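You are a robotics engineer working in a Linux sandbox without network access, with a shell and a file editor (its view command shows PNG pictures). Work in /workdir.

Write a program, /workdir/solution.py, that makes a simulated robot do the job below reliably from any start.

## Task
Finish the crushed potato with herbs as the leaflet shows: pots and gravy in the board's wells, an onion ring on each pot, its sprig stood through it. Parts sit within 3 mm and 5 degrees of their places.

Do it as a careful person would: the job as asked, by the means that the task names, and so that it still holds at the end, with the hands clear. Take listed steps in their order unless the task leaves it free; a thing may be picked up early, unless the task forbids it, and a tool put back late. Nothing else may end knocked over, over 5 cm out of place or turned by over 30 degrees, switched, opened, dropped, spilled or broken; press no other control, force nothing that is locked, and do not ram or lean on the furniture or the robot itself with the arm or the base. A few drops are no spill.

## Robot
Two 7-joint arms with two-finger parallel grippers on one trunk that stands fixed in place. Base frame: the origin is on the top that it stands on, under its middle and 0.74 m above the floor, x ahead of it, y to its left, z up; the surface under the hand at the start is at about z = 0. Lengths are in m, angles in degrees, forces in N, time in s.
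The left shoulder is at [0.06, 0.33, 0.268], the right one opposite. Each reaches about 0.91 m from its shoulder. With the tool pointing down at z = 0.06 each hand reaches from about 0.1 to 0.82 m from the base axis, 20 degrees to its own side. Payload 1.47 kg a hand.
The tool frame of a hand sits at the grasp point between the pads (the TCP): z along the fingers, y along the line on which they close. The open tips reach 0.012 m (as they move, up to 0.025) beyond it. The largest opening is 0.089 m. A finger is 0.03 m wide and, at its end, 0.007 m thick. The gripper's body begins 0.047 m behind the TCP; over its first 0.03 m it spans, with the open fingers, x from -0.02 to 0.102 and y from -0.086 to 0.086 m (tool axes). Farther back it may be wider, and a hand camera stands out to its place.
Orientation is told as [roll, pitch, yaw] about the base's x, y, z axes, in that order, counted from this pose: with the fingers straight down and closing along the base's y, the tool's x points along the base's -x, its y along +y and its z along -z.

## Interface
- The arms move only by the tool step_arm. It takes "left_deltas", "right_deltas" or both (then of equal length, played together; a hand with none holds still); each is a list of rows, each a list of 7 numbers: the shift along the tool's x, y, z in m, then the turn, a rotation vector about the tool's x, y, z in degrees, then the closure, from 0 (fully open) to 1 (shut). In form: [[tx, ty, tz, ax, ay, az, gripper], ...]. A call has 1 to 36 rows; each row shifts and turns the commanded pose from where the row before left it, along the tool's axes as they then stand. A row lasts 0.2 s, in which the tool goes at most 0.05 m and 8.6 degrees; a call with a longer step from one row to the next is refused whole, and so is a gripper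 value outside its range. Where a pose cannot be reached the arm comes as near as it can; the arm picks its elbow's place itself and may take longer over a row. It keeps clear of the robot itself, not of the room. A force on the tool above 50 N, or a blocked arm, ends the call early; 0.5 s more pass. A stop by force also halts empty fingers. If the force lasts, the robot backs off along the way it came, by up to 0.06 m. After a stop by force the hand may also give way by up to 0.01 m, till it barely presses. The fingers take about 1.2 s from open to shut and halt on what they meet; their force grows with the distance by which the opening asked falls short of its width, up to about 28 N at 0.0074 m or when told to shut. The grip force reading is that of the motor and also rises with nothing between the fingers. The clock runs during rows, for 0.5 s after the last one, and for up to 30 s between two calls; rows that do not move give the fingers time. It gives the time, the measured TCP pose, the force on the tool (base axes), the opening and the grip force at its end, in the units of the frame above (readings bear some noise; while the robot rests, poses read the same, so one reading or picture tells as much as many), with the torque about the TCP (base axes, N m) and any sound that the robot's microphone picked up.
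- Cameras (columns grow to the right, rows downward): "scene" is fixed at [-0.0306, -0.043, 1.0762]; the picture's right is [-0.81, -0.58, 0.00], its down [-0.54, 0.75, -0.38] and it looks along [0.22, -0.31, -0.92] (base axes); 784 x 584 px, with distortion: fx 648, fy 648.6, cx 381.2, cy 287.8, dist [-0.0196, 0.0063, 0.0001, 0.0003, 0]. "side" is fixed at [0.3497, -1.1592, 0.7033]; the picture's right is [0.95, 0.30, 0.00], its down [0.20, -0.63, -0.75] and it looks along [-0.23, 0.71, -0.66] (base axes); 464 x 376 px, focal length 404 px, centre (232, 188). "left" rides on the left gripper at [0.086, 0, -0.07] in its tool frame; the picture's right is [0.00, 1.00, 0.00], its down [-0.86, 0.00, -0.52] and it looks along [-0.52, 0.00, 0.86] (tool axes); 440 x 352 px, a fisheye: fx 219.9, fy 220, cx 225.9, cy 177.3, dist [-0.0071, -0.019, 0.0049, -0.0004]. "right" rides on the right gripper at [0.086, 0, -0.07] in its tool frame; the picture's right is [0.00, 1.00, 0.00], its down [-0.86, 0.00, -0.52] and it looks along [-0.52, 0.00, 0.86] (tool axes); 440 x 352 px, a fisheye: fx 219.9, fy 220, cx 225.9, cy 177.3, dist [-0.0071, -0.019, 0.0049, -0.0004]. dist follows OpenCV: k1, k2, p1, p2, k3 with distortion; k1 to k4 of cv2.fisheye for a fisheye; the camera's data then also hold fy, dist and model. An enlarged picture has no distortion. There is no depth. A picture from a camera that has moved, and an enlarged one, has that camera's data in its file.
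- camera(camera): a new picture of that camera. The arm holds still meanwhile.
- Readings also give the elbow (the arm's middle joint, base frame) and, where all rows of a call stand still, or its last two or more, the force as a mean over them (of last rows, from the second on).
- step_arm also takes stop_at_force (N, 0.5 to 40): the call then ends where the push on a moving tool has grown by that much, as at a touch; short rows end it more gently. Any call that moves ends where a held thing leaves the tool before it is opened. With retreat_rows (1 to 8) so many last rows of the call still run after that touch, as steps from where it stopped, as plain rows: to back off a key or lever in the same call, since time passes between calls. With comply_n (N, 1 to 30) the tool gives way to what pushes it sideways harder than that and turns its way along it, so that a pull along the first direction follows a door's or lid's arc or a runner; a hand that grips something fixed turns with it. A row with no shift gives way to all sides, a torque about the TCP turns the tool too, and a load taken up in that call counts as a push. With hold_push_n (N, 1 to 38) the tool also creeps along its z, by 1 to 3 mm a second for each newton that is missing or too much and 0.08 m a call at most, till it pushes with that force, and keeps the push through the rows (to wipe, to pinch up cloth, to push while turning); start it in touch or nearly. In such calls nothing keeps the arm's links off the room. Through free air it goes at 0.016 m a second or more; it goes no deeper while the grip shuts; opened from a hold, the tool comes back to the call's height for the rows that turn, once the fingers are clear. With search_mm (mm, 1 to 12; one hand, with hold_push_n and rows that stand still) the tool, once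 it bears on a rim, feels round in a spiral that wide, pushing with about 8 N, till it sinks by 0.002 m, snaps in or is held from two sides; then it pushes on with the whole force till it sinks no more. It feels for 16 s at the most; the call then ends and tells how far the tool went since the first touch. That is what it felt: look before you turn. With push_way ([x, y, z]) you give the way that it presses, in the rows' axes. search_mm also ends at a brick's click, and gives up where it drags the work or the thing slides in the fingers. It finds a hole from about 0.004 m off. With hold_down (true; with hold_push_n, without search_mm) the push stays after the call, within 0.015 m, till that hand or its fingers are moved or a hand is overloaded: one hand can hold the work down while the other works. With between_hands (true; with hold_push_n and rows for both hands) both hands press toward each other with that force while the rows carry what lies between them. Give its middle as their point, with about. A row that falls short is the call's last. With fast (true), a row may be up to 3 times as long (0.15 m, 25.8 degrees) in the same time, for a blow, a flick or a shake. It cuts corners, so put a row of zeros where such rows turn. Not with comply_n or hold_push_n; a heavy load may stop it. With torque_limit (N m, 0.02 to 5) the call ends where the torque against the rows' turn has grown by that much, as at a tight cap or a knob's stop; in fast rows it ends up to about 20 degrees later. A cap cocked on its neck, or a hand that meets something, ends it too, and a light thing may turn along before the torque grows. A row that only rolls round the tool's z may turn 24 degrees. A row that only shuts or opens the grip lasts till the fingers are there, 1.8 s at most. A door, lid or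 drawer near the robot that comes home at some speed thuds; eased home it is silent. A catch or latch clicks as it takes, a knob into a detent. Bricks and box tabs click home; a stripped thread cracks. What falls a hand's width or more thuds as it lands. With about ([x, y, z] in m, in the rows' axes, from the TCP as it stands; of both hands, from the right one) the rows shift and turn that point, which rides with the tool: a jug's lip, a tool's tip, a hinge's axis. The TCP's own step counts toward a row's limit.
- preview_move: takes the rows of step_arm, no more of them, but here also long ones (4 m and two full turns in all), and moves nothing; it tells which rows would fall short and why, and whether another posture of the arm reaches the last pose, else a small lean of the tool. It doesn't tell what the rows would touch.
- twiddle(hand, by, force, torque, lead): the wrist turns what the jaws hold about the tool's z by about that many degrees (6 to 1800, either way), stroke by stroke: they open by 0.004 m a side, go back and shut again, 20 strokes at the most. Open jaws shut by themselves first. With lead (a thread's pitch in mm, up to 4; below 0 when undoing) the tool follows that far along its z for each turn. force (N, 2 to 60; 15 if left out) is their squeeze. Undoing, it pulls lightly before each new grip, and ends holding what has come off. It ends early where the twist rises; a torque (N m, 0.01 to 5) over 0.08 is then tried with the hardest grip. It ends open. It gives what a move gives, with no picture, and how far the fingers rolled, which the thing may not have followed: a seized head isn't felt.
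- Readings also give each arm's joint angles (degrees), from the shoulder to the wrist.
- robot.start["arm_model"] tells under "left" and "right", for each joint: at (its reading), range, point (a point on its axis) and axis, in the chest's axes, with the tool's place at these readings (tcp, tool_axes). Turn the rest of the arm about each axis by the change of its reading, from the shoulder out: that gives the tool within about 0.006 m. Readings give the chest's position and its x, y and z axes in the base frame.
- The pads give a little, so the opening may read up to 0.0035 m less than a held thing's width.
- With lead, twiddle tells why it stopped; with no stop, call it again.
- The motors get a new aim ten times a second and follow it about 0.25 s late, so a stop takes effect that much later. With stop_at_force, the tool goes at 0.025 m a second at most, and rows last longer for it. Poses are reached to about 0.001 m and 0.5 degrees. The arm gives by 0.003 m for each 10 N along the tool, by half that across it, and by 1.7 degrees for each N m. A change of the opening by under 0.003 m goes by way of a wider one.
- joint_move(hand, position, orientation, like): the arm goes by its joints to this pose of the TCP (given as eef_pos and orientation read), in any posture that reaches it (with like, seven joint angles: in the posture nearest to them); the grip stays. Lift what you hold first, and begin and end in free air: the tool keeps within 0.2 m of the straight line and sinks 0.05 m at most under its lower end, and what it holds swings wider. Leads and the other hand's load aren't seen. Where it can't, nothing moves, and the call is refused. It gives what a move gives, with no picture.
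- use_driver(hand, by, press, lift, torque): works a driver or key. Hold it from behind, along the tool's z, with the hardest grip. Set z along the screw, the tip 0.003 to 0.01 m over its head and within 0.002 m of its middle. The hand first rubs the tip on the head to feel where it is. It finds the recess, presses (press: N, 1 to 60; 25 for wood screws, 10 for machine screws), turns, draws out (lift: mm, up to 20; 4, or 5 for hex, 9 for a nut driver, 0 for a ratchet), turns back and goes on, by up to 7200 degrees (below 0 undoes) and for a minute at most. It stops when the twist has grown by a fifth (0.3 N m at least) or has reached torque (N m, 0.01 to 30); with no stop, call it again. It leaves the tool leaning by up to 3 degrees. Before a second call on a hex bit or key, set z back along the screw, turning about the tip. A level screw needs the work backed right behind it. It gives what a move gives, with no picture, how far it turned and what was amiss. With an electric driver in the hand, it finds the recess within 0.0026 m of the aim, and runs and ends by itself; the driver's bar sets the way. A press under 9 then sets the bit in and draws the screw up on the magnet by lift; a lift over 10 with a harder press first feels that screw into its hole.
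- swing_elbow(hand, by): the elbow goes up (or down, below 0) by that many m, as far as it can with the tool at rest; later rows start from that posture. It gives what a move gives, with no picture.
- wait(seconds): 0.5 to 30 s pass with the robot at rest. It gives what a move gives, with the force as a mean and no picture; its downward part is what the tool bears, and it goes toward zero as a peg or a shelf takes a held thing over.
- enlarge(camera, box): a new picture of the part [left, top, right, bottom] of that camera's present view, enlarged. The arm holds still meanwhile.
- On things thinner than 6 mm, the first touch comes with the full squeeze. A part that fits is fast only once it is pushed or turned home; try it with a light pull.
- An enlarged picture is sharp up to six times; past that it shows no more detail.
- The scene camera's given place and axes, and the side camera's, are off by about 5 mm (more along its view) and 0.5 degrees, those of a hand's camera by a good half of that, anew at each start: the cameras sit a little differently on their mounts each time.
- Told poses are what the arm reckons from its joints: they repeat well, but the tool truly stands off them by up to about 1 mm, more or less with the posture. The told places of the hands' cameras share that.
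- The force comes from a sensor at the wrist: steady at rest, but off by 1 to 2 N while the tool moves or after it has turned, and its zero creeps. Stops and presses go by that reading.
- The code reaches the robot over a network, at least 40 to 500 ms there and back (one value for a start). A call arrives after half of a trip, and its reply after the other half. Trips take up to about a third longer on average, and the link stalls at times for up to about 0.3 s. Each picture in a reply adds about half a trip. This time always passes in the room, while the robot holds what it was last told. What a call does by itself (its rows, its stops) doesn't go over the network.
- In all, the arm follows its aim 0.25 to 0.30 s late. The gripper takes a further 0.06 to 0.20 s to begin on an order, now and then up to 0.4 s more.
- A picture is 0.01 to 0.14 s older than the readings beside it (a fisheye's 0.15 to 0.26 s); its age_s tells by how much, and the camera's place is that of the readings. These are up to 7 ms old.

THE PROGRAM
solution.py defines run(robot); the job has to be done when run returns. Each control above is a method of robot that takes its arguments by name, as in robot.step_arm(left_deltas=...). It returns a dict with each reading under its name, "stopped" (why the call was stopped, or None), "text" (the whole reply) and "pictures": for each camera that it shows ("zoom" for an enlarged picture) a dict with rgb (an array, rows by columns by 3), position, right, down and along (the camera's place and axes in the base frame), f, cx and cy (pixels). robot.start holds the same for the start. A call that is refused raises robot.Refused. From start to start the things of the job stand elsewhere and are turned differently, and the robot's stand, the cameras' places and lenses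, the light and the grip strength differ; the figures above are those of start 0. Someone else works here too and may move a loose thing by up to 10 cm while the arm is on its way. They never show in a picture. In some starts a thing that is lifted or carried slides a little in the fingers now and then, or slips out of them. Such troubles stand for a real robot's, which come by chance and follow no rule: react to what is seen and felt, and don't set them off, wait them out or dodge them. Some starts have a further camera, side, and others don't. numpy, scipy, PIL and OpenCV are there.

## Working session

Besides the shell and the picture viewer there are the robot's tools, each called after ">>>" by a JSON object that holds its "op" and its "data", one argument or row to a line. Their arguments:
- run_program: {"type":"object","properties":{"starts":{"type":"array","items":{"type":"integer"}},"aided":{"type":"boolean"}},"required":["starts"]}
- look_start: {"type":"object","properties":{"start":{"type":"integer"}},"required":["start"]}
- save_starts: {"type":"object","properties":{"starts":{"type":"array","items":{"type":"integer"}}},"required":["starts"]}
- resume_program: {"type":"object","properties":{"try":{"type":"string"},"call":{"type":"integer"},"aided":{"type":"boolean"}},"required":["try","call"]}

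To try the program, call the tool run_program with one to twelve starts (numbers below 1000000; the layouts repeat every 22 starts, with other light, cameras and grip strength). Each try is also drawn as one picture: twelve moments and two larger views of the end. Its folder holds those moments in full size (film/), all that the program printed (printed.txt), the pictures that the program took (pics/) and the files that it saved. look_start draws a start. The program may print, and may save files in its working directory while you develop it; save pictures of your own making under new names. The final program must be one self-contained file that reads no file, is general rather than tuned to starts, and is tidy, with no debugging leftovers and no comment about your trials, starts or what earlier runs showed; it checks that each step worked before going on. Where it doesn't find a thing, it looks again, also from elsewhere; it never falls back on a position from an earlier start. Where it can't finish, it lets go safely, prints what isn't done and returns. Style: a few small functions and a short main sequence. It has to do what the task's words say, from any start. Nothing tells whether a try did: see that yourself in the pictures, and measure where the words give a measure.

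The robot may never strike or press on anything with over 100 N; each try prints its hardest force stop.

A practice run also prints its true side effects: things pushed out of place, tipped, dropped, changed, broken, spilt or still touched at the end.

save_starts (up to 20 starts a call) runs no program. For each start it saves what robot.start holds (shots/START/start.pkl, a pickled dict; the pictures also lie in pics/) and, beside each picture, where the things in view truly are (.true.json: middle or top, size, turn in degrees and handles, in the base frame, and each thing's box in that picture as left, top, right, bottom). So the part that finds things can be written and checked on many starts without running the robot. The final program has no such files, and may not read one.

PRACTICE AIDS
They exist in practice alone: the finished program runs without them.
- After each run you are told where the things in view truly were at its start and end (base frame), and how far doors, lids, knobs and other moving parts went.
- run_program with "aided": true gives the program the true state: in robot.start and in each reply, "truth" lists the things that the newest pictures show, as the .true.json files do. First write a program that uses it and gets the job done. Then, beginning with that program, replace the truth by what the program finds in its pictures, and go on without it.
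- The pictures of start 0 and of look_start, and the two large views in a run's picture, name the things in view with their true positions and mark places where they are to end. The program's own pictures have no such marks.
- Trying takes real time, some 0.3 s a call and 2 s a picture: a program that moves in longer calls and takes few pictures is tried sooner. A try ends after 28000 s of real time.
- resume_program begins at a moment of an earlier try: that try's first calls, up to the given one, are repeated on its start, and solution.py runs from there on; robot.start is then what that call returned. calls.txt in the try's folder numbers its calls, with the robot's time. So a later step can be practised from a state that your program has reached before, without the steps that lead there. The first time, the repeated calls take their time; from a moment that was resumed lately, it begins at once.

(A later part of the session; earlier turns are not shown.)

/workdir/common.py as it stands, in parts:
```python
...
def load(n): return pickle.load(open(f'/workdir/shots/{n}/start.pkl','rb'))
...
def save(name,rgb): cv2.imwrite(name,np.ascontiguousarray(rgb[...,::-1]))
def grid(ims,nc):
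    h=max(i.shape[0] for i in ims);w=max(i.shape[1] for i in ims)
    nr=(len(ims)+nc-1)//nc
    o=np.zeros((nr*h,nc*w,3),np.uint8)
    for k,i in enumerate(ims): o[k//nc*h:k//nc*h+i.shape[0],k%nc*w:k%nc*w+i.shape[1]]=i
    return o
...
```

View /workdir/v/leafs.png

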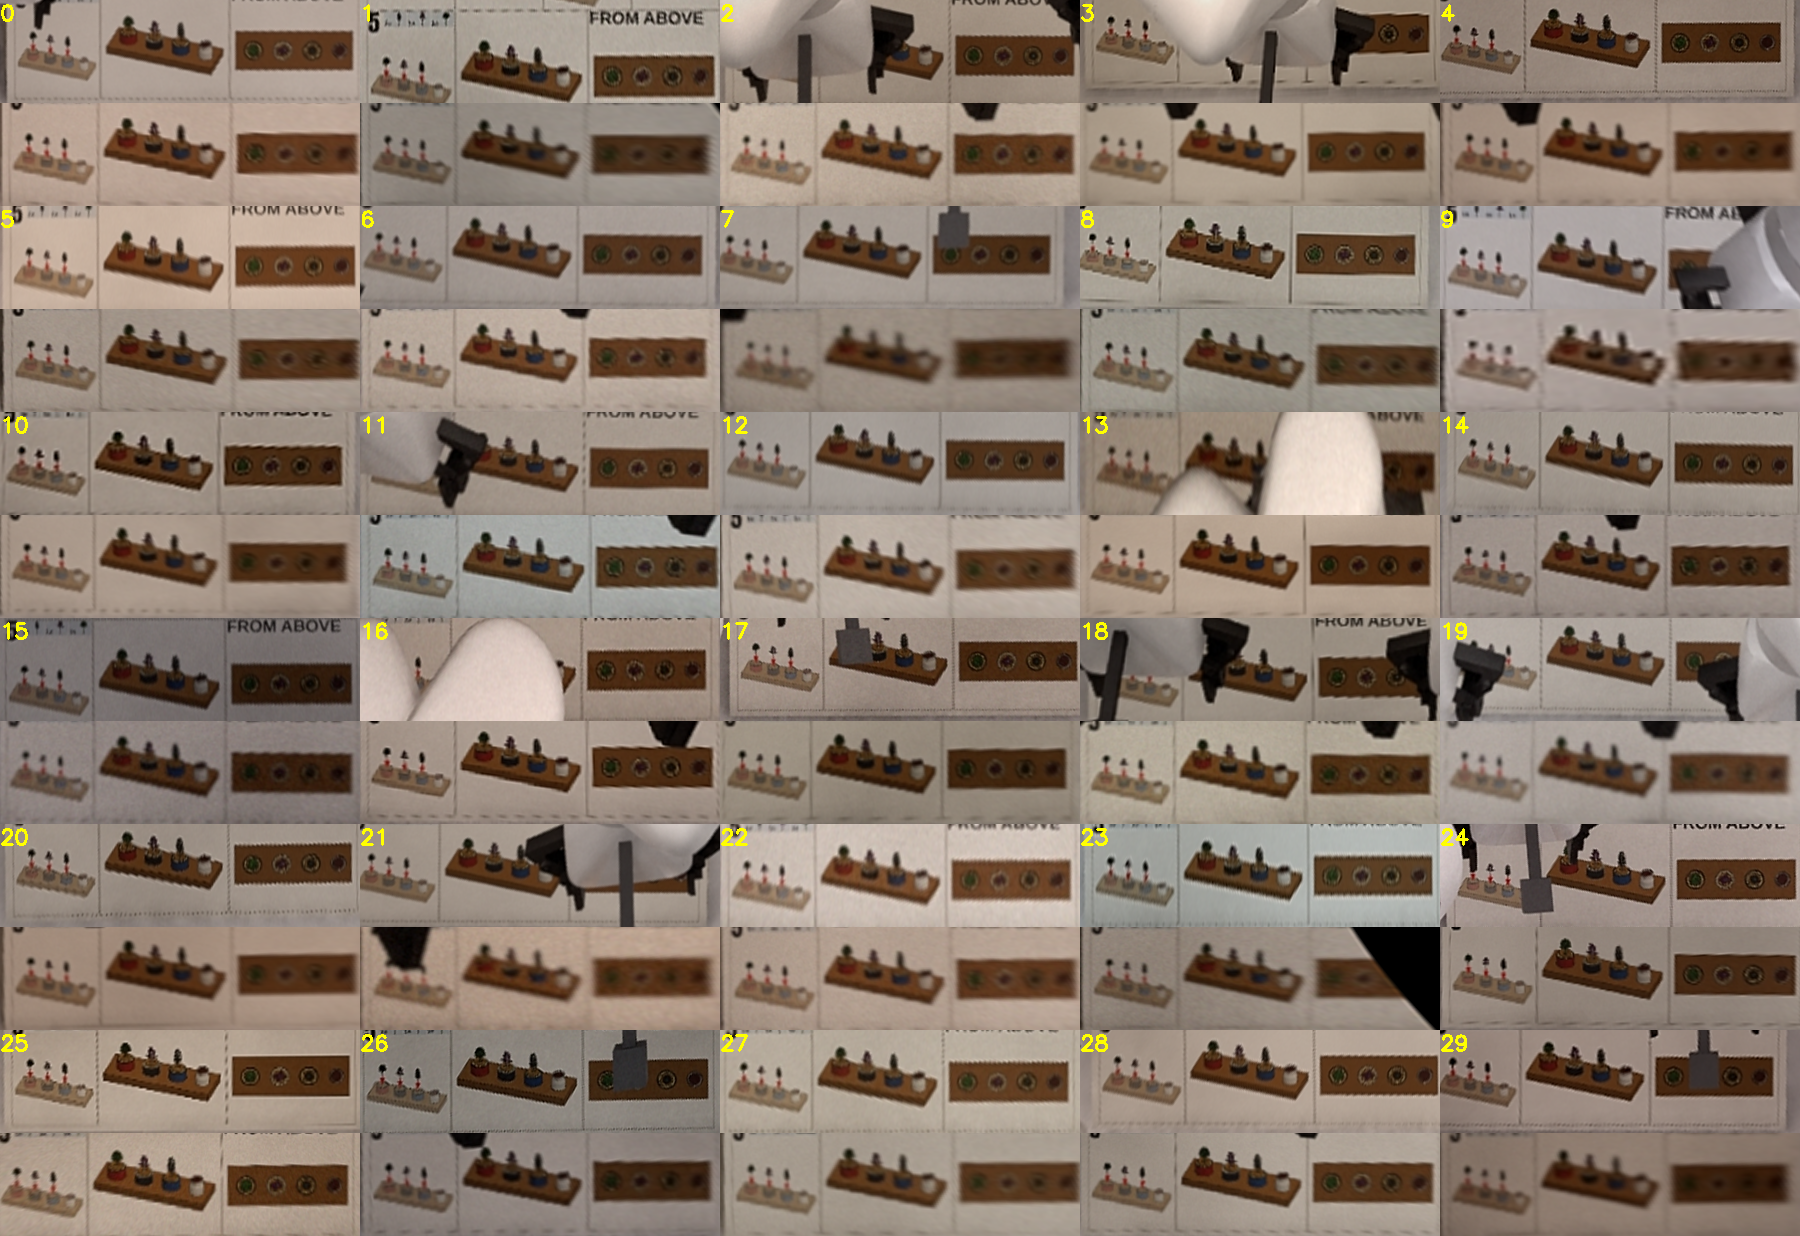

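View /workdir/v/spout.png

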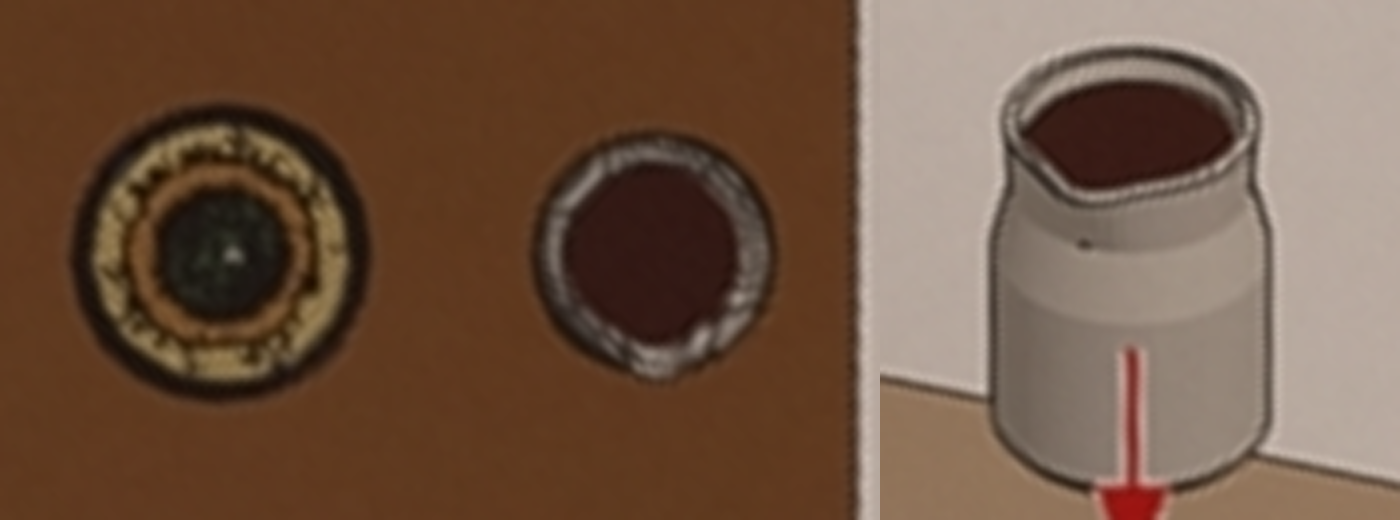

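```bash
cd /workdir; cat > lib0.py <<'E'
import numpy as np, pickle, time
from scipy.spatial.transform import Rotation as Rot
DOWN=np.diag([-1.,1,-1])
def rot(ax,d): return Rot.from_euler(ax,d,degrees=True).as_matrix()
def ori(yaw,tilt=0): return rot('z',yaw)@rot('y',tilt)@DOWN
LOG=[]
class Arm:
    def __init__(s,robot,h): s.r=robot;s.h=h;s.g=0;s.take(robot.start)
    def take(s,r):
        h=s.h;s.last=r
        s.p=np.array(r[h+'_eef_pos']);s.R=rot('xyz',r[h+'_orientation'])@DOWN;s.q=r[h+'_joint angles'];s.w=r[h+'_grip_width'];s.F=r[h+'_wrist_force']
        return r
    def say(s,t=''): print(t,s.last['clock'],s.p,s.last[s.h+'_orientation'],'w',s.w,s.last[s.h+'_grip_force'],'F',s.F,'q',np.round(s.q).astype(int),s.last['stopped'] or '')
    def rows(s,p,R,v=0.04,p0=None,R0=None):
        p0=s.p if p0 is None else p0; R0=s.R if R0 is None else R0
        w=Rot.from_matrix(R0.T@R).as_rotvec(degrees=True); d=np.array(p)-p0
        n=int(max(np.linalg.norm(d)/v,np.linalg.norm(w)/8))+1
        return [[*map(float,(R0@Rot.from_rotvec(w*i/n,degrees=True).as_matrix()).T@d/n),*map(float,w/n),s.g] for i in range(n)]
    def go(s,p,R=None,v=0.04,**k):
        rows=s.rows(p,s.R if R is None else R,v)
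        for i in range(0,len(rows),36): s.take(s.r.step_arm(**{s.h+'_deltas':rows[i:i+36]},**k))
    def grip(s,w):
        s.g=float(np.clip(1-w/0.089,0,1)); s.take(s.r.step_arm(**{s.h+'_deltas':[[0]*6+[s.g]]*2}))
    def jump(s,p,R,like=None):
        k={} if like is None else {'like':[float(x) for x in like]}
        s.take(s.r.joint_move(hand=s.h,position=[float(x) for x in p],orientation=[float(x) for x in Rot.from_matrix(R@DOWN).as_euler('xyz',degrees=True)],**k))
    def pic(s,tag,box=None,cam=None):
        r=s.r.camera(camera=cam or s.h) if box is None else s.r.enlarge(camera=cam or s.h,box=box)
        p=list(r['pictures'].values())[0]; LOG.append((tag,p,s.p,s.R,r.get('truth'))); return r
def tr(r,name): return [t for t in r['truth'] if t['name'].startswith(name)]
def show(r,name):
    for t in tr(r,name): print('   T',t['name'],t['centre'],t['yaw'],t['tilt'],t['foot_top_z'])
def run(robot):
    try: main(robot)
    finally: pickle.dump(LOG,open('log.pkl','wb'))
E
cat > exp.py <<'E'
def main(robot):
    L=Arm(robot,'left');R=Arm(robot,'right')
    L.jump([0.256,-0.029,0.15],ori(-60),like=[60,-10,0,120,0,70,-120]);L.say('jump')
    L.pic('above pot'); L.pic('above pot z',[150,150,300,270])
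    L.go([0.256,-0.029,0.10],ori(-60));L.say('go');print(L.last.keys(),L.last['pictures'].keys())
    for i in range(2): L.go([0.256,-0.029,0.10],ori(-60));L.say('again')
    print(robot.preview_move(left_deltas=[[0,0,0.05,0,0,0,0],[-0.5,0,0,0,0,0,0]]))
    print(robot.preview_move(left_deltas=[[0,0,0.05,0,0,0,0],[0,0,0,0,0,170,0],[0,0,0,0,0,170,0]])['text'])
    print(robot.preview_move(left_deltas=[[0,0,0.05,0,0,0,0]])['text'])
    L.go([0.256,-0.029,0.043],ori(-60));L.say('down')
    L.grip(0);L.say('grip')
    L.go([0.256,-0.029,0.10],ori(-60));L.say('up'); show(L.pic('held pot'),'blue')
    L.go([0.232,-0.325,0.10],ori(-90));L.say('over')
    L.go([0.232,-0.325,0.08],ori(-90));L.say('over'); show(L.pic('held pot over'),'blue')
    L.go([0.232,-0.325,0.045],ori(-90),v=0.003,stop_at_force=4);L.say('set'); show(L.pic('set'),'blue')
    L.grip(0.075);L.say('open')
    L.go([0.232,-0.325,0.15],ori(-90));show(L.pic('done'),'blue'); L.pic('z',[150,150,300,270])
    L.jump([0.25,0.0,0.25],ori(-90))
    # parsley: stem direction from the truth
    c=np.array([0.362,-0.359,0.017]); yaw=123-90
    R.jump(c+[0,0,0.15],ori(yaw),like=[0,-20,0,130,0,70,-30]);R.say('jump');R.pic('above sprig');R.pic('z',[150,130,300,250])
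    R.go(c+[0,0,0.08],ori(yaw,25));R.grip(0.06);R.say('pre');R.pic('pre')
    R.go(c+[0,0,0.012],ori(yaw,25),v=0.005,stop_at_force=4);R.say('down');R.pic('down')
    R.grip(0);R.say('grip');show(R.pic('grip'),'pars')
    R.go(c+[0,0,0.15],ori(yaw,25));R.say('up');show(R.pic('up'),'pars');R.pic('z',[150,100,300,280])
E
cat lib0.py exp.py > solution.py
```

```text
(no output)
```

>>> {"op": "run_program", "data": {
  "starts": [0],
  "aided": true
}}

```text
start 0: the program crashed; ended at 26 s after 26 calls; force stops 0; side effects: none; picture: runs/005_start0/film.png
truly, at the start (base frame, m): tasting board middle [0.232, -0.28, 0.015], turned -90.0 degrees; red potato pot middle [0.503, 0.053, 0.023], turned -98.0 degrees; onion ring middle [0.135, -0.681, 0.012], turned -45.0 degrees; parsley sprig middle [0.362, -0.359, 0.017], turned 123.0 degrees; black potato pot middle [0.369, -0.035, 0.023], turned -87.0 degrees; onion ring middle [0.3, -0.757, 0.006], turned -36.0 degrees; purple basil sprig middle [0.418, -0.584, 0.016], turned -137.0 degrees; blue potato pot middle [0.256, -0.029, 0.023], turned -78.0 degrees; onion ring middle [0.366, -0.445, 0.006], turned -33.0 degrees; rosemary sprig middle [0.293, -0.531, 0.058], turned -96.0 degrees; gravy pourer middle [0.12, -0.063, 0.03], turned 67.0 degrees; garnish slate middle [0.096, -0.615, 0.003], turned -66.0 degrees; leaflet middle [0.561, -0.276, 0.133], turned -86.0 degrees; herb stand middle [0.286, -0.588, 0.014], turned -96.0 degrees
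truly, at the end (base frame, m): tasting board middle [0.232, -0.28, 0.015], turned -90.0 degrees; red potato pot middle [0.503, 0.053, 0.023], turned -98.0 degrees; onion ring middle [0.135, -0.681, 0.012], turned -45.0 degrees; parsley sprig middle [0.362, -0.359, 0.017], turned 123.0 degrees; black potato pot middle [0.369, -0.035, 0.023], turned -87.0 degrees; onion ring middle [0.3, -0.757, 0.006], turned -36.0 degrees; purple basil sprig middle [0.418, -0.584, 0.016], turned -137.0 degrees; blue potato pot middle [0.336, -0.163, 0.028], turned -91.0 degrees; onion ring middle [0.366, -0.445, 0.006], turned -33.0 degrees; rosemary sprig middle [0.293, -0.531, 0.058], turned -96.0 degrees; gravy pourer middle [0.12, -0.063, 0.03], turned 67.0 degrees; garnish slate middle [0.096, -0.615, 0.003], turned -66.0 degrees; herb stand middle [0.286, -0.588, 0.014], turned -96.0 degrees; leaflet middle [0.561, -0.276, 0.133], turned -86.0 degrees
would fall short: row 2, 3 (row 2: joint 7 at its end (1 is at the shoulder); short by 0.0 m and 120.0 degrees; another posture of the arm reaches the last pose)
every row is in reach
down 6.5 [ 0.2563 -0.0288  0.043 ] [-0.2, 0.1, -60.0] w 0.0888 0.0 F [0.3, -0.2, -0.2] q [ 175  -22 -116  140  -34   36 -154] 
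grip 8.9 [ 0.2561 -0.029   0.0438] [-0.1, 0.0, -60.0] w 0.0547 28.4 F [-0.2, 1.3, 3.5] q [ 175  -22 -116  140  -34   36 -154] 
up 10.1 [ 0.2555 -0.0286  0.0994] [-0.1, 0.1, -60.0] w 0.0547 27.6 F [0.0, -0.1, -1.3] q [ 153  -21  -92  138  -30   45 -156] 
   T blue potato pot [0.256, -0.029, 0.078] -78.0 0 [0.056, 0.101]
over 11.6 [ 0.2495 -0.1164  0.0991] [0.3, -0.1, -68.7] w 0.0547 27.3 F [-0.1, -0.4, -1.3] q [ 175  -67  -90  118  -70   79 -137] 
over 12.5 [ 0.2494 -0.1165  0.0998] [0.1, -0.2, -68.7] w 0.0547 27.5 F [-0.1, -0.3, -1.7] q [ 175  -67  -90  118  -70   79 -137] 
   T blue potato pot [0.25, -0.117, 0.078] -87.0 0 [0.056, 0.101]
set 22.1 [ 0.2972 -0.144   0.1019] [-0.7, -5.4, -65.2] w 0.0547 28.1 F [0.0, 0.4, -1.7] q [ 175  -70  -91  113  -75   77 -138] 
   T blue potato pot [0.298, -0.146, 0.081] -83.0 5 [0.055, 0.106]
open 23.6 [ 0.2973 -0.1438  0.1017] [-0.6, -5.4, -65.3] w 0.0752 0.1 F [0.2, -0.3, -0.1] q [ 175  -70  -91  113  -75   77 -138] 
   T blue potato pot [0.336, -0.163, 0.028] -91.0 90 [-0.01, 0.066]
Traceback (most recent call last):
  File "solution.py", line 34, in run
    try: main(robot)
         ~~~~^^^^^^^
  File "solution.py", line 56, in main
    R.jump(c+[0,0,0.15],ori(yaw),like=[0,-20,0,130,0,70,-30]);R.say('jump');R.pic('above sprig');R.pic('z',[150,130,300,250])
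    ~~~~~~^^^^^^^^^^^^^^^^^^^^^^^^^^^^^^^^^^^^^^^^^^^^^^^^^^^
  File "solution.py", line 26, in jump
    s.take(s.r.joint_move(hand=s.h,position=[float(x) for x in p],orientation=[float(x) for x in Rot.from_matrix(R@DOWN).as_euler('xyz',degrees=True)],**k))
           ~~~~~~~~~~~~~~^^^^^^^^^^^^^^^^^^^^^^^^^^^^^^^^^^^^^^^^^^^^^^^^^^^^^^^^^^^^^^^^^^^^^^^^^^^^^^^^^^^^^^^^^^^^^^^^^^^^^^^^^^^^^^^^^^^^^^^^^^^^^^^^^^
Refused: it found no way there; nothing moved
```

```bash
cd /workdir; head -7 runs/005_start0/printed.txt | cut -c1-600; python3 -c "
from common import *
l=pickle.load(open('runs/005_start0/log.pkl','rb'))
for t,p,*_ in l[:3]: print(t,{k:(v if k!='rgb' else v.shape) for k,v in p.items()})
save('v/a.png',grid([p['rgb'] for t,p,*_ in l[:3]],3))
for n in range(0,40,3):
  s=load(n);print(s['left_joint angles'],s['right_joint angles'],s['arm_model']['left']['point'][0],s['arm_model']['right']['point'][0],s['pictures']['left']['f'],s['pictures']['left']['rgb'].shape)
"
```

```text
jump 2.0 [ 0.2562 -0.0291  0.1495] [-0.1, -0.1, -60.1] w 0.0888 0.1 F [-0.1, -0.2, 0.0] q [ 106   -8  -45  137   -7   49 -173] 
go 3.6 [ 0.256  -0.0288  0.1004] [-0.2, 0.1, -59.9] w 0.0888 0.1 F [0.3, -0.3, 0.2] q [ 158   -3  -97  140   -4   40 -176] 
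dict_keys(['stopped', 'text', 'clock', 'left_eef_pos', 'left_orientation', 'left_wrist_force', 'left_ft_torque', 'left_grip_width', 'left_grip_force', 'left_joint angles', 'left_elbow', 'right_eef_pos', 'right_orientation', 'right_wrist_force', 'right_ft_torque', 'right_grip_width', 'right_grip_force', 'right_joint angles', 'right_elbow', "left joints allow a turn about the tool's z of", 'chest position', 'chest axes', 'truth', 'pictures']) dict_keys([])
again 4.4 [ 0.256  -0.0291  0.1006] [0.4, 0.1, -60.0] w 0.0888 0.1 F [-0.1, -0.1, 0.0] q [ 159   -3  -97  140   -5   40 -175] 
again 5.2 [ 0.2559 -0.0293  0.0995] [-0.1, 0.0, -60.0] w 0.0888 0.0 F [0.0, -0.1, 0.1] q [ 157   -5  -96  140   -7   40 -173] 
{'stopped': None, 'text': 'left hand would fall short: row 2 (row 2: joint 1 at its end (1 is at the shoulder); short by 0.391 m and 0.0 degrees; no clear posture reaches the last pose from here)', 'left hand would fall short': 'row 2 (row 2: joint 1 at its end (1 is at the shoulder); short by 0.391 m and 0.0 degrees; no clear posture reaches the last pose from here)', 'truth': [{'name': 'tasting board', 'centre': [0.232, -0.28, 0.015], 'size': [0.36, 0.12, 0.03], 'yaw': -90.0, 'tilt': 0, 'foot_top_z': [0.0, 0.03]}, {'name': 'red potato pot', 'centre': [0.503, 0.053, 0.023], 'size': [0.056, 0.
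left hand would fall short: row 2, 3 (row 2: joint 7 at its end (1 is at the shoulder); short by 0.0 m and 120.0 degrees; another posture of the arm reaches the last pose)
above pot {'position': array([0.213 , 0.0449, 0.2196]), 'right': array([ 0.8659,  0.5003, -0.0013]), 'down': array([ 0.4285, -0.7401,  0.5183]), 'along': array([ 0.2584, -0.4493, -0.8551]), 'f': 219.9, 'cx': 225.9, 'cy': 177.3, 'fy': 220.0, 'dist': array([-0.0071, -0.019 ,  0.0049, -0.0004]), 'model': 'fisheye', 'age_s': 0.176, 'rgb': (352, 440, 3)}
above pot z {'position': array([0.2131, 0.0449, 0.2197]), 'right': array([ 0.8655,  0.5009, -0.0016]), 'down': array([ 0.4291, -0.7397,  0.5183]), 'along': array([ 0.2585, -0.4493, -0.8551]), 'f': 577.9, 'cx': 222.6, 'cy': 121.3, 'age_s': 0.183, 'rgb': (440, 440, 3)}
held pot {'position': array([0.2123, 0.0452, 0.1696]), 'right': array([ 0.8652,  0.5016, -0.0017]), 'down': array([ 0.4301, -0.7402,  0.5169]), 'along': array([ 0.258 , -0.4479, -0.856 ]), 'f': 219.9, 'cx': 225.9, 'cy': 177.3, 'fy': 220.0, 'dist': array([-0.0071, -0.019 ,  0.0049, -0.0004]), 'model': 'fisheye', 'age_s': 0.18, 'rgb': (352, 440, 3)}
[43.9, 3.5, 4.8, 96.7, -0.2, 79.7, -131.3] [-79.7, -15.4, -8.0, 120.4, -2.2, 74.8, 93.1] [0.06, 0.33, 0.0] [0.06, -0.33, 0.0] 219.9 (352, 440, 3)
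[44.7, -16.6, -7.6, 123.2, -2.3, 73.3, -142.1] [59.6, -39.7, -23.5, 126.8, -14.7, 90.5, -138.9] [0.06, 0.33, 0.0] [0.06, -0.33, 0.0] 219.9 (352, 440, 3)
[44.9, 4.3, 4.3, 96.4, -0.3, 79.3, -130.7] [-79.6, -15.5, -8.0, 116.4, -2.1, 78.9, 93.2] [0.06, 0.33, 0.0] [0.06, -0.33, 0.0] 219.9 (352, 440, 3)
[-78.8, -15.4, -2.4, 120.5, -0.6, 74.8, 99.1] [29.7, 8.7, 10.4, 100.8, -1.6, 70.7, -139.5] [0.06, 0.33, 0.0] [0.06, -0.33, 0.0] 219.9 (352, 440, 3)
[31.0, 8.7, 9.3, 89.1, -1.4, 82.4, -139.6] [-83.5, -15.0, -4.7, 123.6, -1.3, 71.3, 92.3] [0.06, 0.33, 0.0] [0.06, -0.33, 0.0] 219.9 (352, 440, 3)
[47.6, -14.4, -9.0, 116.6, -2.3, 77.7, -140.6] [77.6, -35.6, -44.1, 120.9, -24.1, 86.4, -139.0] [0.06, 0.33, 0.0] [0.06, -0.33, 0.0] 219.9 (352, 440, 3)
[61.1, -23.6, -22.7, 120.6, -9.0, 81.5, -138.5] [58.5, -28.4, -21.6, 122.5, -10.2, 84.3, -139.6] [0.06, 0.33, 0.0] [0.06, -0.33, 0.0] 219.9 (352, 440, 3)
[-47.4, -22.7, 12.6, 123.8, 5.0, 78.5, 143.3] [44.2, 3.2, 4.3, 99.4, -0.2, 77.5, -131.5] [0.06, 0.33, 0.0] [0.06, -0.33, 0.0] 219.9 (352, 440, 3)
[26.9, -5.4, 2.4, 118.5, 0.2, 66.8, -150.9] [71.3, -48.2, -39.6, 126.9, -28.4, 93.3, -139.3] [0.06, 0.33, 0.0] [0.06, -0.33, 0.0] 219.9 (352, 440, 3)
[45.5, 7.1, 5.8, 94.2, -0.7, 78.7, -128.6] [-87.6, -15.3, -1.0, 118.0, -0.3, 77.3, 91.4] [0.06, 0.33, 0.0] [0.06, -0.33, 0.0] 219.9 (352, 440, 3)
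[32.5, 16.6, 13.8, 92.1, -4.1, 71.7, -132.9] [-87.7, -14.9, -0.9, 111.4, -0.2, 83.6, 91.4] [0.06, 0.33, 0.0] [0.06, -0.33, 0.0] 219.9 (352, 440, 3)
[79.6, -38.6, -52.7, 118.2, -29.7, 87.9, -145.1] [83.0, -50.5, -54.2, 118.3, -38.9, 95.5, -142.8] [0.06, 0.33, 0.0] [0.06, -0.33, 0.0] 219.9 (352, 440, 3)
[47.1, 7.9, 4.4, 90.1, -0.6, 82.1, -128.4] [-87.7, -15.1, -0.9, 113.3, -0.3, 81.8, 91.4] [0.06, 0.33, 0.0] [0.06, -0.33, 0.0] 219.9 (352, 440, 3)
[39.8, -12.6, -1.4, 113.3, -0.2, 79.2, -141.3] [75.9, -39.1, -47.4, 132.4, -28.4, 78.0, -137.8] [0.06, 0.33, 0.0] [0.06, -0.33, 0.0] 219.9 (352, 440, 3)
```

View /workdir/v/a.png

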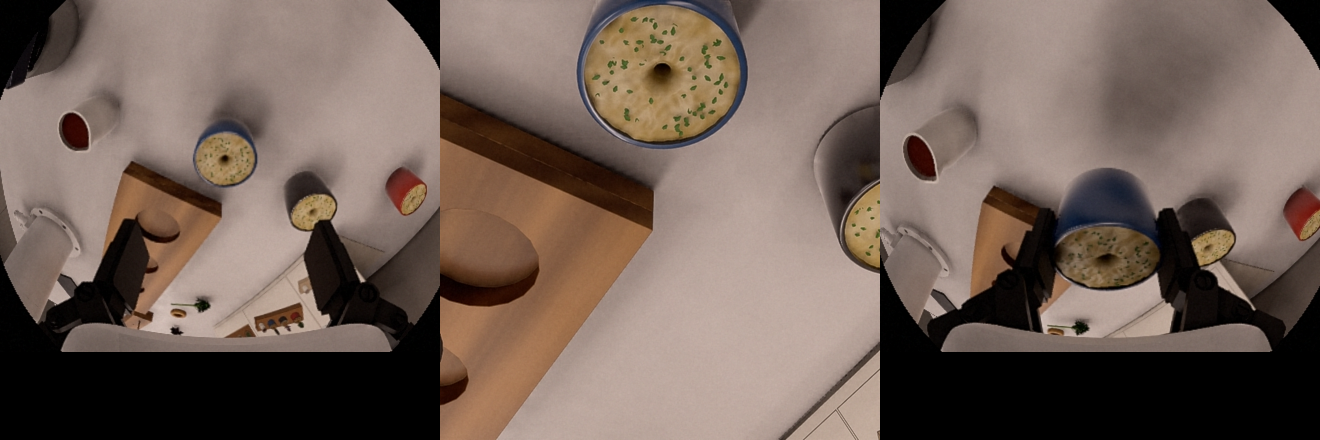

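```bash
cd /workdir; python3 -c "
from common import *
from scipy.spatial.transform import Rotation as Rot
np.set_printoptions(precision=4,suppress=True,linewidth=150)
for h in ('left','right'):
  m=load(3)['arm_model'][h]
  R=np.eye(3);t=np.zeros(3)
  for q,p,a in zip(m['at'],m['point'],m['axis']):
    print(h,R@p+t,R@a)
    r=Rot.from_rotvec(-q*np.array(a)/np.linalg.norm(a),degrees=True).as_matrix()
    t=t+R@(p-r@p);R=R@r
  print(R@m['tcp']+t,(R@np.array(m['tool_axes']).T).T)
"
```

```text
left [0.06 0.33 0.  ] [ 0.  0. -1.]
left [0.06 0.33 0.  ] [0. 1. 0.]
left [0.06   0.33   0.2931] [ 0.0001  0.     -1.    ]
left [0.1125 0.33   0.293 ] [0.0001 1.     0.    ]
left [0.035  0.3299 0.6355] [ 0.      0.     -0.9999]
left [0.035  0.3299 0.6355] [0.0002 1.     0.0001]
left [-0.041   0.33    0.7325] [-0.0001  0.0001 -1.    ]
[-0.041   0.33    0.8823] [[-1.      0.0002  0.0001]
 [-0.0002 -1.     -0.0001]
 [ 0.0001 -0.0001  1.    ]]
right [ 0.06 -0.33  0.  ] [0. 0. 1.]
right [ 0.06 -0.33  0.  ] [-0.  1.  0.]
right [ 0.06  -0.33   0.293] [-0. -0.  1.]
right [ 0.1125 -0.33    0.293 ] [-0.0001  0.9999 -0.    ]
right [ 0.035  -0.33    0.6355] [-0.0001 -0.      1.    ]
right [ 0.035  -0.33    0.6355] [-0.0001  1.     -0.    ]
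right [-0.041  -0.33    0.7325] [-0.0002  0.0001  1.    ]
[-0.041  -0.33    0.8823] [[-1.     -0.0001 -0.0002]
 [ 0.0001 -1.      0.0001]
 [-0.0002  0.0001  1.    ]]
```

```bash
cd /workdir; cat > kin0.py <<'E'
def turn(axis, degrees):
    a = np.radians(degrees); i, j = (axis + 1) % 3, (axis + 2) % 3
    R = np.zeros(np.shape(a) + (3, 3))
    R[..., axis, axis] = 1; R[..., i, i] = R[..., j, j] = np.cos(a); R[..., j, i] = np.sin(a); R[..., i, j] = -np.sin(a)
    return R
def attitude(heading, tilt=0): return turn(2, heading) @ turn(1, -np.asarray(tilt)) @ np.diag([1., -1, -1])
UPPER, FORE, HAND = np.array([[.0525, 0, .293], [-.0775, 0, .3425], [-.076, 0, .2468]])
LOW, HIGH = np.array([[-175, -116, -175, -3, -175, -95, -175], [175, 118, 175, 181, 175, 178, 175]])
def wrap(a): return (a + 180) % 360 - 180
def postures(side, p, R):
    S = np.array([.06, .33 * side, .268])
    q7 = np.repeat(np.arange(-150, 151, 3.), 2); br = np.resize([1, -1], len(q7))
    R6 = R @ turn(2, 180 - q7)
    W = p - R6 @ HAND
    d = np.einsum('nji,nj->ni', R6, W - S)
    c = ((d * d).sum(1) - UPPER @ UPPER - FORE @ FORE) / (2 * np.linalg.norm(UPPER) * np.linalg.norm(FORE))
    with np.errstate(invalid='ignore'):
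        q4 = 22.91 + np.degrees(np.arccos(c))
        v = turn(1, -q4) @ UPPER + FORE
        q6 = wrap(np.degrees(br * np.arccos(v[:, 2] / np.hypot(d[:, 0], d[:, 2])) - np.arctan2(d[:, 0], d[:, 2])))
    e = np.einsum('nij,nj->ni', turn(1, q6), d)
    q5 = wrap(np.degrees(np.arctan2(0, v[:, 0]) - np.arctan2(e[:, 1], e[:, 0])))
    R3 = R6 @ turn(1, -q6) @ turn(2, -q5) @ turn(1, -q4)
    s = np.sign(-R3[:, 2, 0])
    q1 = np.degrees(np.arctan2(s * R3[:, 1, 2], s * R3[:, 0, 2])); q2 = s * np.degrees(np.arccos(R3[:, 2, 2])); q3 = np.degrees(np.arctan2(s * R3[:, 2, 1], -s * R3[:, 2, 0]))
    q = np.stack([q1, q2, q3, q4, q5, q6, q7], 1) * np.resize([-side, 1], 7)
    ok = ((q > LOW) & (q < HIGH)).all(1)
    return q[ok], (S + R3 @ UPPER)[ok], W[ok]
def best(side,p,R):
    q,E,W=postures(side,np.array(p),R)
    if not len(q): return None,1e9
    c=((q[:,[0,2,4,6]]/[150,60,120,130])**2).sum(1)+(np.maximum(0,abs(q[:,6])-125)/15)**2+(np.maximum(0,q[:,3]-165)/10)**2+10*np.maximum(0,.4-E[:,2])
    return q[c.argmin()],c.min()
E
cat lib0.py kin0.py > t.py; cat >> t.py <<'E'
np.set_printoptions(precision=1,suppress=True,linewidth=150)
q,E,W=postures(1,np.array([0.3892, -0.0429, 0.3263]),attitude(180));print(q[abs(q[:,6]+131)<3])
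q,E,W=postures(-1,np.array([0.0683, -0.7305, 0.3029]),attitude(180));print(q[abs(q[:,6]-93)<3])
print('pars',best(-1,[0.362,-0.359,0.02],attitude(213,45)),best(1,[0.362,-0.359,0.02],attitude(213,45)))
print('bas',best(-1,[0.418,-0.584,0.02],attitude(-47,45)))
for h in range(-180,180,30): print(h,best(-1,[0.232,-0.235,0.105],attitude(h,-45)),best(-1,[0.232,-0.325,0.06],attitude(h,0)),best(-1,[0.232,-0.325,0.06],attitude(h,-20)))
E
python3 t.py | sed 's/np.float64//g;s/array//g'
```

```text
[[   8.3    4.7   42.2   96.6   -3.2   79.9 -129. ]
 [  59.8    3.6  -11.6   96.6    0.7   79.9 -132. ]]
[[-80.4 -15.4  -7.4 120.4  -2.   74.9  93. ]]
pars (([ -1. ,  54.7,  14.5,  96.7, 152.9, -76.4,  -3. ]), (1.7261567464431085)) (None, 1000000000.0)
bas (([-22.2,  31.2,  -2.6, 158.2,  18.5, -53.3,   6. ]), (0.04973544404520577))
-180 (([  14.3,  -65.1,   58.4,  176.4, -151.9,  -26.2,   39. ]), (3.956222248734332)) (([ -19.8,   -8.7,   18.9,  158.4, -174.4,  -29.9,   -6. ]), (2.230479543035307)) (([  -9.2,  -32. ,    2.3,  175.2, -167.8,  -17.3,  -18. ]), (3.01317516647858))
-150 (None, 1000000000.0) (([ 22.3,  -8.6, -18.2, 158.4, 174.6, -29.9, -21. ]), (2.2572394240187275)) (([ 28.3, -33.9, -34.2, 172.7, 158.7, -20.5, -15. ]), (2.723289570068982))
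-120 (([ 46. , -65.7, -60.4, 175.5, 150. , -27.4, -39. ]), (3.8542287553100874)) (([ 22.3,  -8.6, -18.2, 158.4, 174.6, -29.9, -51. ]), (2.3850500749063013)) (([ 55.9, -46.6, -61.8, 168.8, 136.4, -33.7, -24. ]), (2.6713018665089763))
-90 (([-44.5, -47.1,  28.9, 178.6,  59.3,  84. ,  33. ]), (2.469612261715411)) (([ 22.3,  -8.6, -18.2, 158.4, 174.6, -29.9, -81. ]), (2.61936960153352)) (([ 74.7, -64.7, -75.9, 163.3, 124.1, -53.4, -39. ]), (3.0075404928207803))
-60 (([ -2.9, -21. ,  -6.6, 165.5,  33.5,  70.3,  30. ]), (0.14623135696967013)) (([ 91.9, -43.2, -67.8, 166.2, 123.9, -49.7, -45. ]), (2.851662862196861)) (([-24.1, -32.7,  12.8, 175.5,  26.3,  54.2,  27. ]), (1.2574688216801593))
-30 (([ -2.7,  -9. ,   5.4, 153.7,  23.7,  76.8,  18. ]), (0.06642372372633487)) (([ 93.6, -46.8, -68.8, 166.8, 121.3, -52.7, -72. ]), (3.0644315344726376)) (([ -9.3, -26.3,   2.8, 171.4,  11.1,  53.9,  15. ]), (0.4430672937053808))
0 (([  5.5,  -2.5,  10.2, 146.2,  11.5,  80.4,   9. ]), (0.044311723930934716)) (([  93.6,  -46.8,  -68.8,  166.8,  121.3,  -52.7, -102. ]), (3.3733072741176082)) (([ -0.7, -24.2,   2.2, 169.8,   1.6,  54.4,   0. ]), (0.23523029443007556))
30 (([ 74.6,  -0.6, -45.2, 143.7,  -0.7,  81.7,   0. ]), (0.8156072373113362)) (([ -90.4,  -47.2,   68.9,  166.8, -121. ,  -53.1,   75. ]), (3.0668133537221487)) (([  8.1, -25.9,   1.5, 171.2,  -7.8,  53.7, -15. ]), (0.40365930861016436))
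60 (([ 68.4,  -3. , -25.3, 146.5, -13. ,  80.4,  -9. ]), (0.4020163432246081)) (([ -88.7,  -43.5,   67.9,  166.2, -123.6,  -50. ,   48. ]), (2.8437224135047945)) (([ 23.4, -31.6,  -8.5, 175. , -22.6,  53.5, -27. ]), (1.1328058161237977))
90 (([ 43.3,  -9.9,  12.9, 154.6, -22.3,  75.3, -21. ]), (0.19045472608257705)) (([ -19.8,   -8.7,   18.9,  158.4, -174.4,  -29.9,   84. ]), (2.6458641584199225)) (([ 49.2, -47.7, -36.8, 179.5, -51. ,  64.1, -33. ]), (2.841376574286395))
120 (([ 64.6, -22. ,   3.3, 166.4, -35.2,  70.6, -30. ]), (0.34729605894715354)) (([ -19.8,   -8.7,   18.9,  158.4, -174.4,  -29.9,   54. ]), (2.400893744218739)) (([ -55.5,  -49.4,   64.1,  168.5, -133.4,  -36.4,   24. ]), (2.6704599892226044))
150 (([ 98.8, -48.6, -24.9, 180.1, -58.7,  82.1, -36. ]), (3.2102163378277444)) (([ -19.8,   -8.7,   18.9,  158.4, -174.4,  -29.9,   24. ]), (2.2624322057572)) (([ -28.7,  -35. ,   37.9,  172.5, -155.3,  -21.5,   15. ]), (2.683760422729228))
```

```bash
cd /workdir; cat > exp.py <<'E'
def J(A,p,R):
    q,c=best(1 if A.h=='left' else -1,p,R); A.jump(p,R,q); print('like',np.round(q).astype(int),end=' '); A.say('jump')
def main(robot):
    L=Arm(robot,'left');R=Arm(robot,'right')
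    Z=lambda z:np.array([0,0,z])
    well=np.array([0.232,-0.155,0])
    J(L,[0.35,0.4,0.3],attitude(0))
    c=np.array([0.256,-0.029,0]);A=attitude(60)
    J(R,c+Z(.2),A)
    R.go(c+Z(.09),A);R.say('go');R.pic('above pot');R.pic('above pot z',[85,100,365,340])
    R.go(c+Z(.04),A);R.say('down')
    R.grip(0);R.say('grip')
    R.go(c+Z(.1),A);R.say('up'); show(R.pic('held pot',[145,160,305,320]),'blue')
    R.go(well+Z(.1),A);R.go(well+Z(.08),A);R.say('over')
    R.go(well+Z(.04),A,v=0.003,stop_at_force=4);R.say('set'); show(R.pic('set'),'blue')
    p=R.p+Z(.002)
    for d in ([.005,0,0],[-.005,0,0]):
        R.go(p,A);R.go(p+d,A,v=.0005,stop_at_force=2);R.say('side');show(R.last,'blue');show(R.last,'tast')
    R.go([*well[:2],p[2]-.001],A)
    R.grip(0.089);R.go(well+Z(.15),A);show(R.pic('done'),'blue')
    c=np.array([0.366,-0.445,0]);A=attitude(-20)
    R.go([.35,-.25,.18],A);R.go(c+Z(.18),A);R.g=.35;R.go(c+Z(.06),A);R.pic('ring',[165,140,285,260]);R.go(c+Z(.03),A)
    R.go(c+Z(.005),A,v=.002,stop_at_force=3);R.say('table')
    R.go(c+Z(.021),A);R.grip(0.028);R.say('ring grip');R.go(c+Z(.15),A);show(R.pic('ring held',[165,180,285,300]),'onion')
    R.go([.35,-.25,.15],A);A=attitude(60);R.go(well+Z(.15),A);R.go(well+Z(.1),A)
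    R.go(well+Z(.06),A,v=0.002,stop_at_force=3);R.say('ring set');R.grip(.055);R.go(well+Z(.13),A);show(R.pic('ring on',[155,130,295,270]),'onion')
    c=np.array([0.418,-0.584,0.016]);s=np.array([np.cos(np.radians(-47)),np.sin(np.radians(-47)),0]);A=attitude(-47,45)
    g=c-0.028*s
    R.go(well+Z(.25));J(R,g+Z(.2),A)
    R.g=.35;R.go(g+Z(.06),A);R.pic('sprig');R.pic('sprig z',[145,130,305,290]);R.go(g+Z(.02),A)
    R.go(g+Z(-.005),A,v=.002,stop_at_force=3);R.say('table')
    R.go(R.p+Z(.006),A);R.grip(0);R.say('sprig grip');show(R.pic('sprig grip',[145,130,305,290]),'purple')
    R.go(g+Z(.2),A);R.say('up');show(R.last,'purple')
    A=attitude(0,-45)
    J(R,well+Z(.22),A);r=R.pic('sprig up',[145,130,305,290]);show(r,'purple')
    off=np.array(tr(r,'purple')[0]['centre'])-R.p
    R.go(well+Z(.085+.043)-off,A);R.say('hover');show(R.pic('hover'),'purple');R.pic('hover z',[135,90,315,270])
    J(L,[0.232,0.02,0.20],attitude(-90,30));L.pic('watch');L.pic('watch z',[165,170,285,290]);L.pic('side',[190,30,400,200],'side')
    for d in (0,.001,.002,.003,.004,-.001,-.002,-.003,0):
        R.go(well+Z(.070+.043)-off+[d,0,0],A)
        R.go(well+Z(.02+.043)-off+[d,0,0],A,v=.002,stop_at_force=2);R.say('ins %s'%d);show(R.last,'purple')
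        R.go(well+Z(.075+.043)-off+[d,0,0],A)
    R.go(well+Z(.045+.043)-off,A,v=.002,stop_at_force=2);R.grip(.06);R.go(R.p-.06*R.R[:,2]);show(L.pic('watch z',[165,170,285,290]),'purple')
E
cat lib0.py kin0.py exp.py > solution.py
```

```text
(no output)
```

>>> {"op": "run_program", "data": {
  "starts": [0],
  "aided": true
}}

```text
start 0: the program ran to its end; ended at 155 s after 89 calls; force stops 0; side effects: none; picture: runs/006_start0/film.png
truly, at the start (base frame, m): tasting board middle [0.232, -0.28, 0.015], turned -90.0 degrees; red potato pot middle [0.503, 0.053, 0.023], turned -98.0 degrees; onion ring middle [0.135, -0.681, 0.012], turned -45.0 degrees; parsley sprig middle [0.362, -0.359, 0.017], turned 123.0 degrees; black potato pot middle [0.369, -0.035, 0.023], turned -87.0 degrees; onion ring middle [0.3, -0.757, 0.006], turned -36.0 degrees; purple basil sprig middle [0.418, -0.584, 0.016], turned -137.0 degrees; blue potato pot middle [0.256, -0.029, 0.023], turned -78.0 degrees; onion ring middle [0.366, -0.445, 0.006], turned -33.0 degrees; rosemary sprig middle [0.293, -0.531, 0.058], turned -96.0 degrees; gravy pourer middle [0.12, -0.063, 0.03], turned 67.0 degrees; garnish slate middle [0.096, -0.615, 0.003], turned -66.0 degrees; leaflet middle [0.561, -0.276, 0.133], turned -86.0 degrees; herb stand middle [0.286, -0.588, 0.014], turned -96.0 degrees
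truly, at the end (base frame, m): tasting board middle [0.234, -0.281, 0.015], turned -91.0 degrees; red potato pot middle [0.503, 0.053, 0.023], turned -98.0 degrees; onion ring middle [0.135, -0.681, 0.012], turned -45.0 degrees; parsley sprig middle [0.362, -0.359, 0.017], turned 123.0 degrees; black potato pot middle [0.369, -0.035, 0.023], turned -87.0 degrees; onion ring middle [0.3, -0.757, 0.006], turned -36.0 degrees; purple basil sprig middle [0.24, -0.276, 0.053], turned 67.0 degrees; blue potato pot middle [0.164, -0.015, 0.023], turned -74.0 degrees; onion ring middle [0.232, -0.156, 0.024], turned 47.0 degrees; rosemary sprig middle [0.291, -0.531, 0.058], turned -96.0 degrees; gravy pourer middle [0.12, -0.063, 0.03], turned 67.0 degrees; leaflet middle [0.561, -0.276, 0.133], turned -86.0 degrees
0] w 0.0332 27.7 F [1.7, -0.2, 2.0] q [ 18 -10   8 133  19  99  21] 
   T purple basil sprig [0.216, -0.155, 0.191] -89.0 1 [0.147, 0.234]
hover 76.4 [ 0.2483 -0.1556  0.1567] [-0.4, -45.1, 179.9] w 0.0332 28.1 F [2.0, -0.3, 2.5] q [ 17  -2   8 135  18  88  18] 
   T purple basil sprig [0.232, -0.156, 0.128] -89.0 0 [0.085, 0.171]
like [ 61 -38  -7 164  25  31 -54] jump 78.9 [0.2319 0.0195 0.1998] [0.1, 30.1, 90.3] w 0.0888 0.1 F [-0.5, 0.0, -0.7] q [ 61 -38  -6 164  25  31 -54] 
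ins 0 86.0 [ 0.2473 -0.1539  0.0904] [0.2, -44.9, -179.9] w 0.0332 27.4 F [0.2, -0.2, 0.0] q [ 18   7   9 138  18  77  16] 
   T purple basil sprig [0.232, -0.154, 0.061] -89.0 1 [0.018, 0.105]
ins 0.001 93.5 [ 0.2496 -0.1543  0.0914] [-0.4, -45.2, -179.5] w 0.0332 27.8 F [0.1, 0.3, 0.0] q [ 18   7   9 138  18  78  16] 
   T purple basil sprig [0.234, -0.155, 0.062] -89.0 0 [0.019, 0.106]
ins 0.002 101.0 [ 0.2496 -0.154   0.0919] [0.2, -45.0, -179.9] w 0.0332 28.1 F [-0.1, 0.2, -0.4] q [ 18   7   9 138  18  78  16] 
   T purple basil sprig [0.234, -0.154, 0.063] -89.0 1 [0.02, 0.106]
ins 0.003 108.4 [ 0.2509 -0.1552  0.0923] [-0.2, -44.7, 179.9] w 0.0332 27.7 F [0.2, 0.1, 0.1] q [ 17   7   9 138  18  77  16] 
   T purple basil sprig [0.236, -0.155, 0.063] -89.0 1 [0.02, 0.106]
ins 0.004 116.1 [ 0.2525 -0.1547  0.0905] [-0.3, -44.8, -179.7] w 0.0332 27.5 F [-0.2, -0.1, 0.4] q [ 17   7   9 137  18  77  16] 
   T purple basil sprig [0.237, -0.155, 0.062] -89.0 1 [0.018, 0.105]
ins -0.001 123.7 [ 0.2473 -0.1549  0.0917] [0.5, -45.0, 179.2] w 0.0328 27.8 F [0.1, 0.0, 0.1] q [ 17   7  10 138  18  77  17] 
   T purple basil sprig [0.232, -0.155, 0.063] -89.0 1 [0.019, 0.106]
ins -0.002 131.1 [ 0.2464 -0.1543  0.0916] [-0.2, -45.0, 179.9] w 0.0328 27.7 F [-0.1, 0.3, 0.0] q [ 17   6  10 138  18  77  16] 
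   T purple basil sprig [0.231, -0.154, 0.063] -89.0 0 [0.02, 0.106]
ins -0.003 138.8 [ 0.2449 -0.1542  0.0908] [0.1, -45.0, 179.8] w 0.0328 27.8 F [0.0, -0.1, -0.2] q [ 17   6  10 139  18  77  16] 
   T purple basil sprig [0.229, -0.154, 0.062] -89.0 1 [0.019, 0.105]
ins 0 146.9 [ 0.248  -0.154   0.0901] [-0.2, -44.8, -179.9] w 0.0328 27.8 F [-0.1, -0.3, 0.1] q [ 17   7  10 138  18  77  16] stopped in row 26 (right hand): the force on the tool changed by as much as was asked; the commanded pose now lies on the row's line, as far along as the tool got
   T purple basil sprig [0.233, -0.154, 0.061] -89.0 1 [0.018, 0.104]
   T purple basil sprig [0.24, -0.276, 0.053] 67.0 134 [0.008, 0.098]
```

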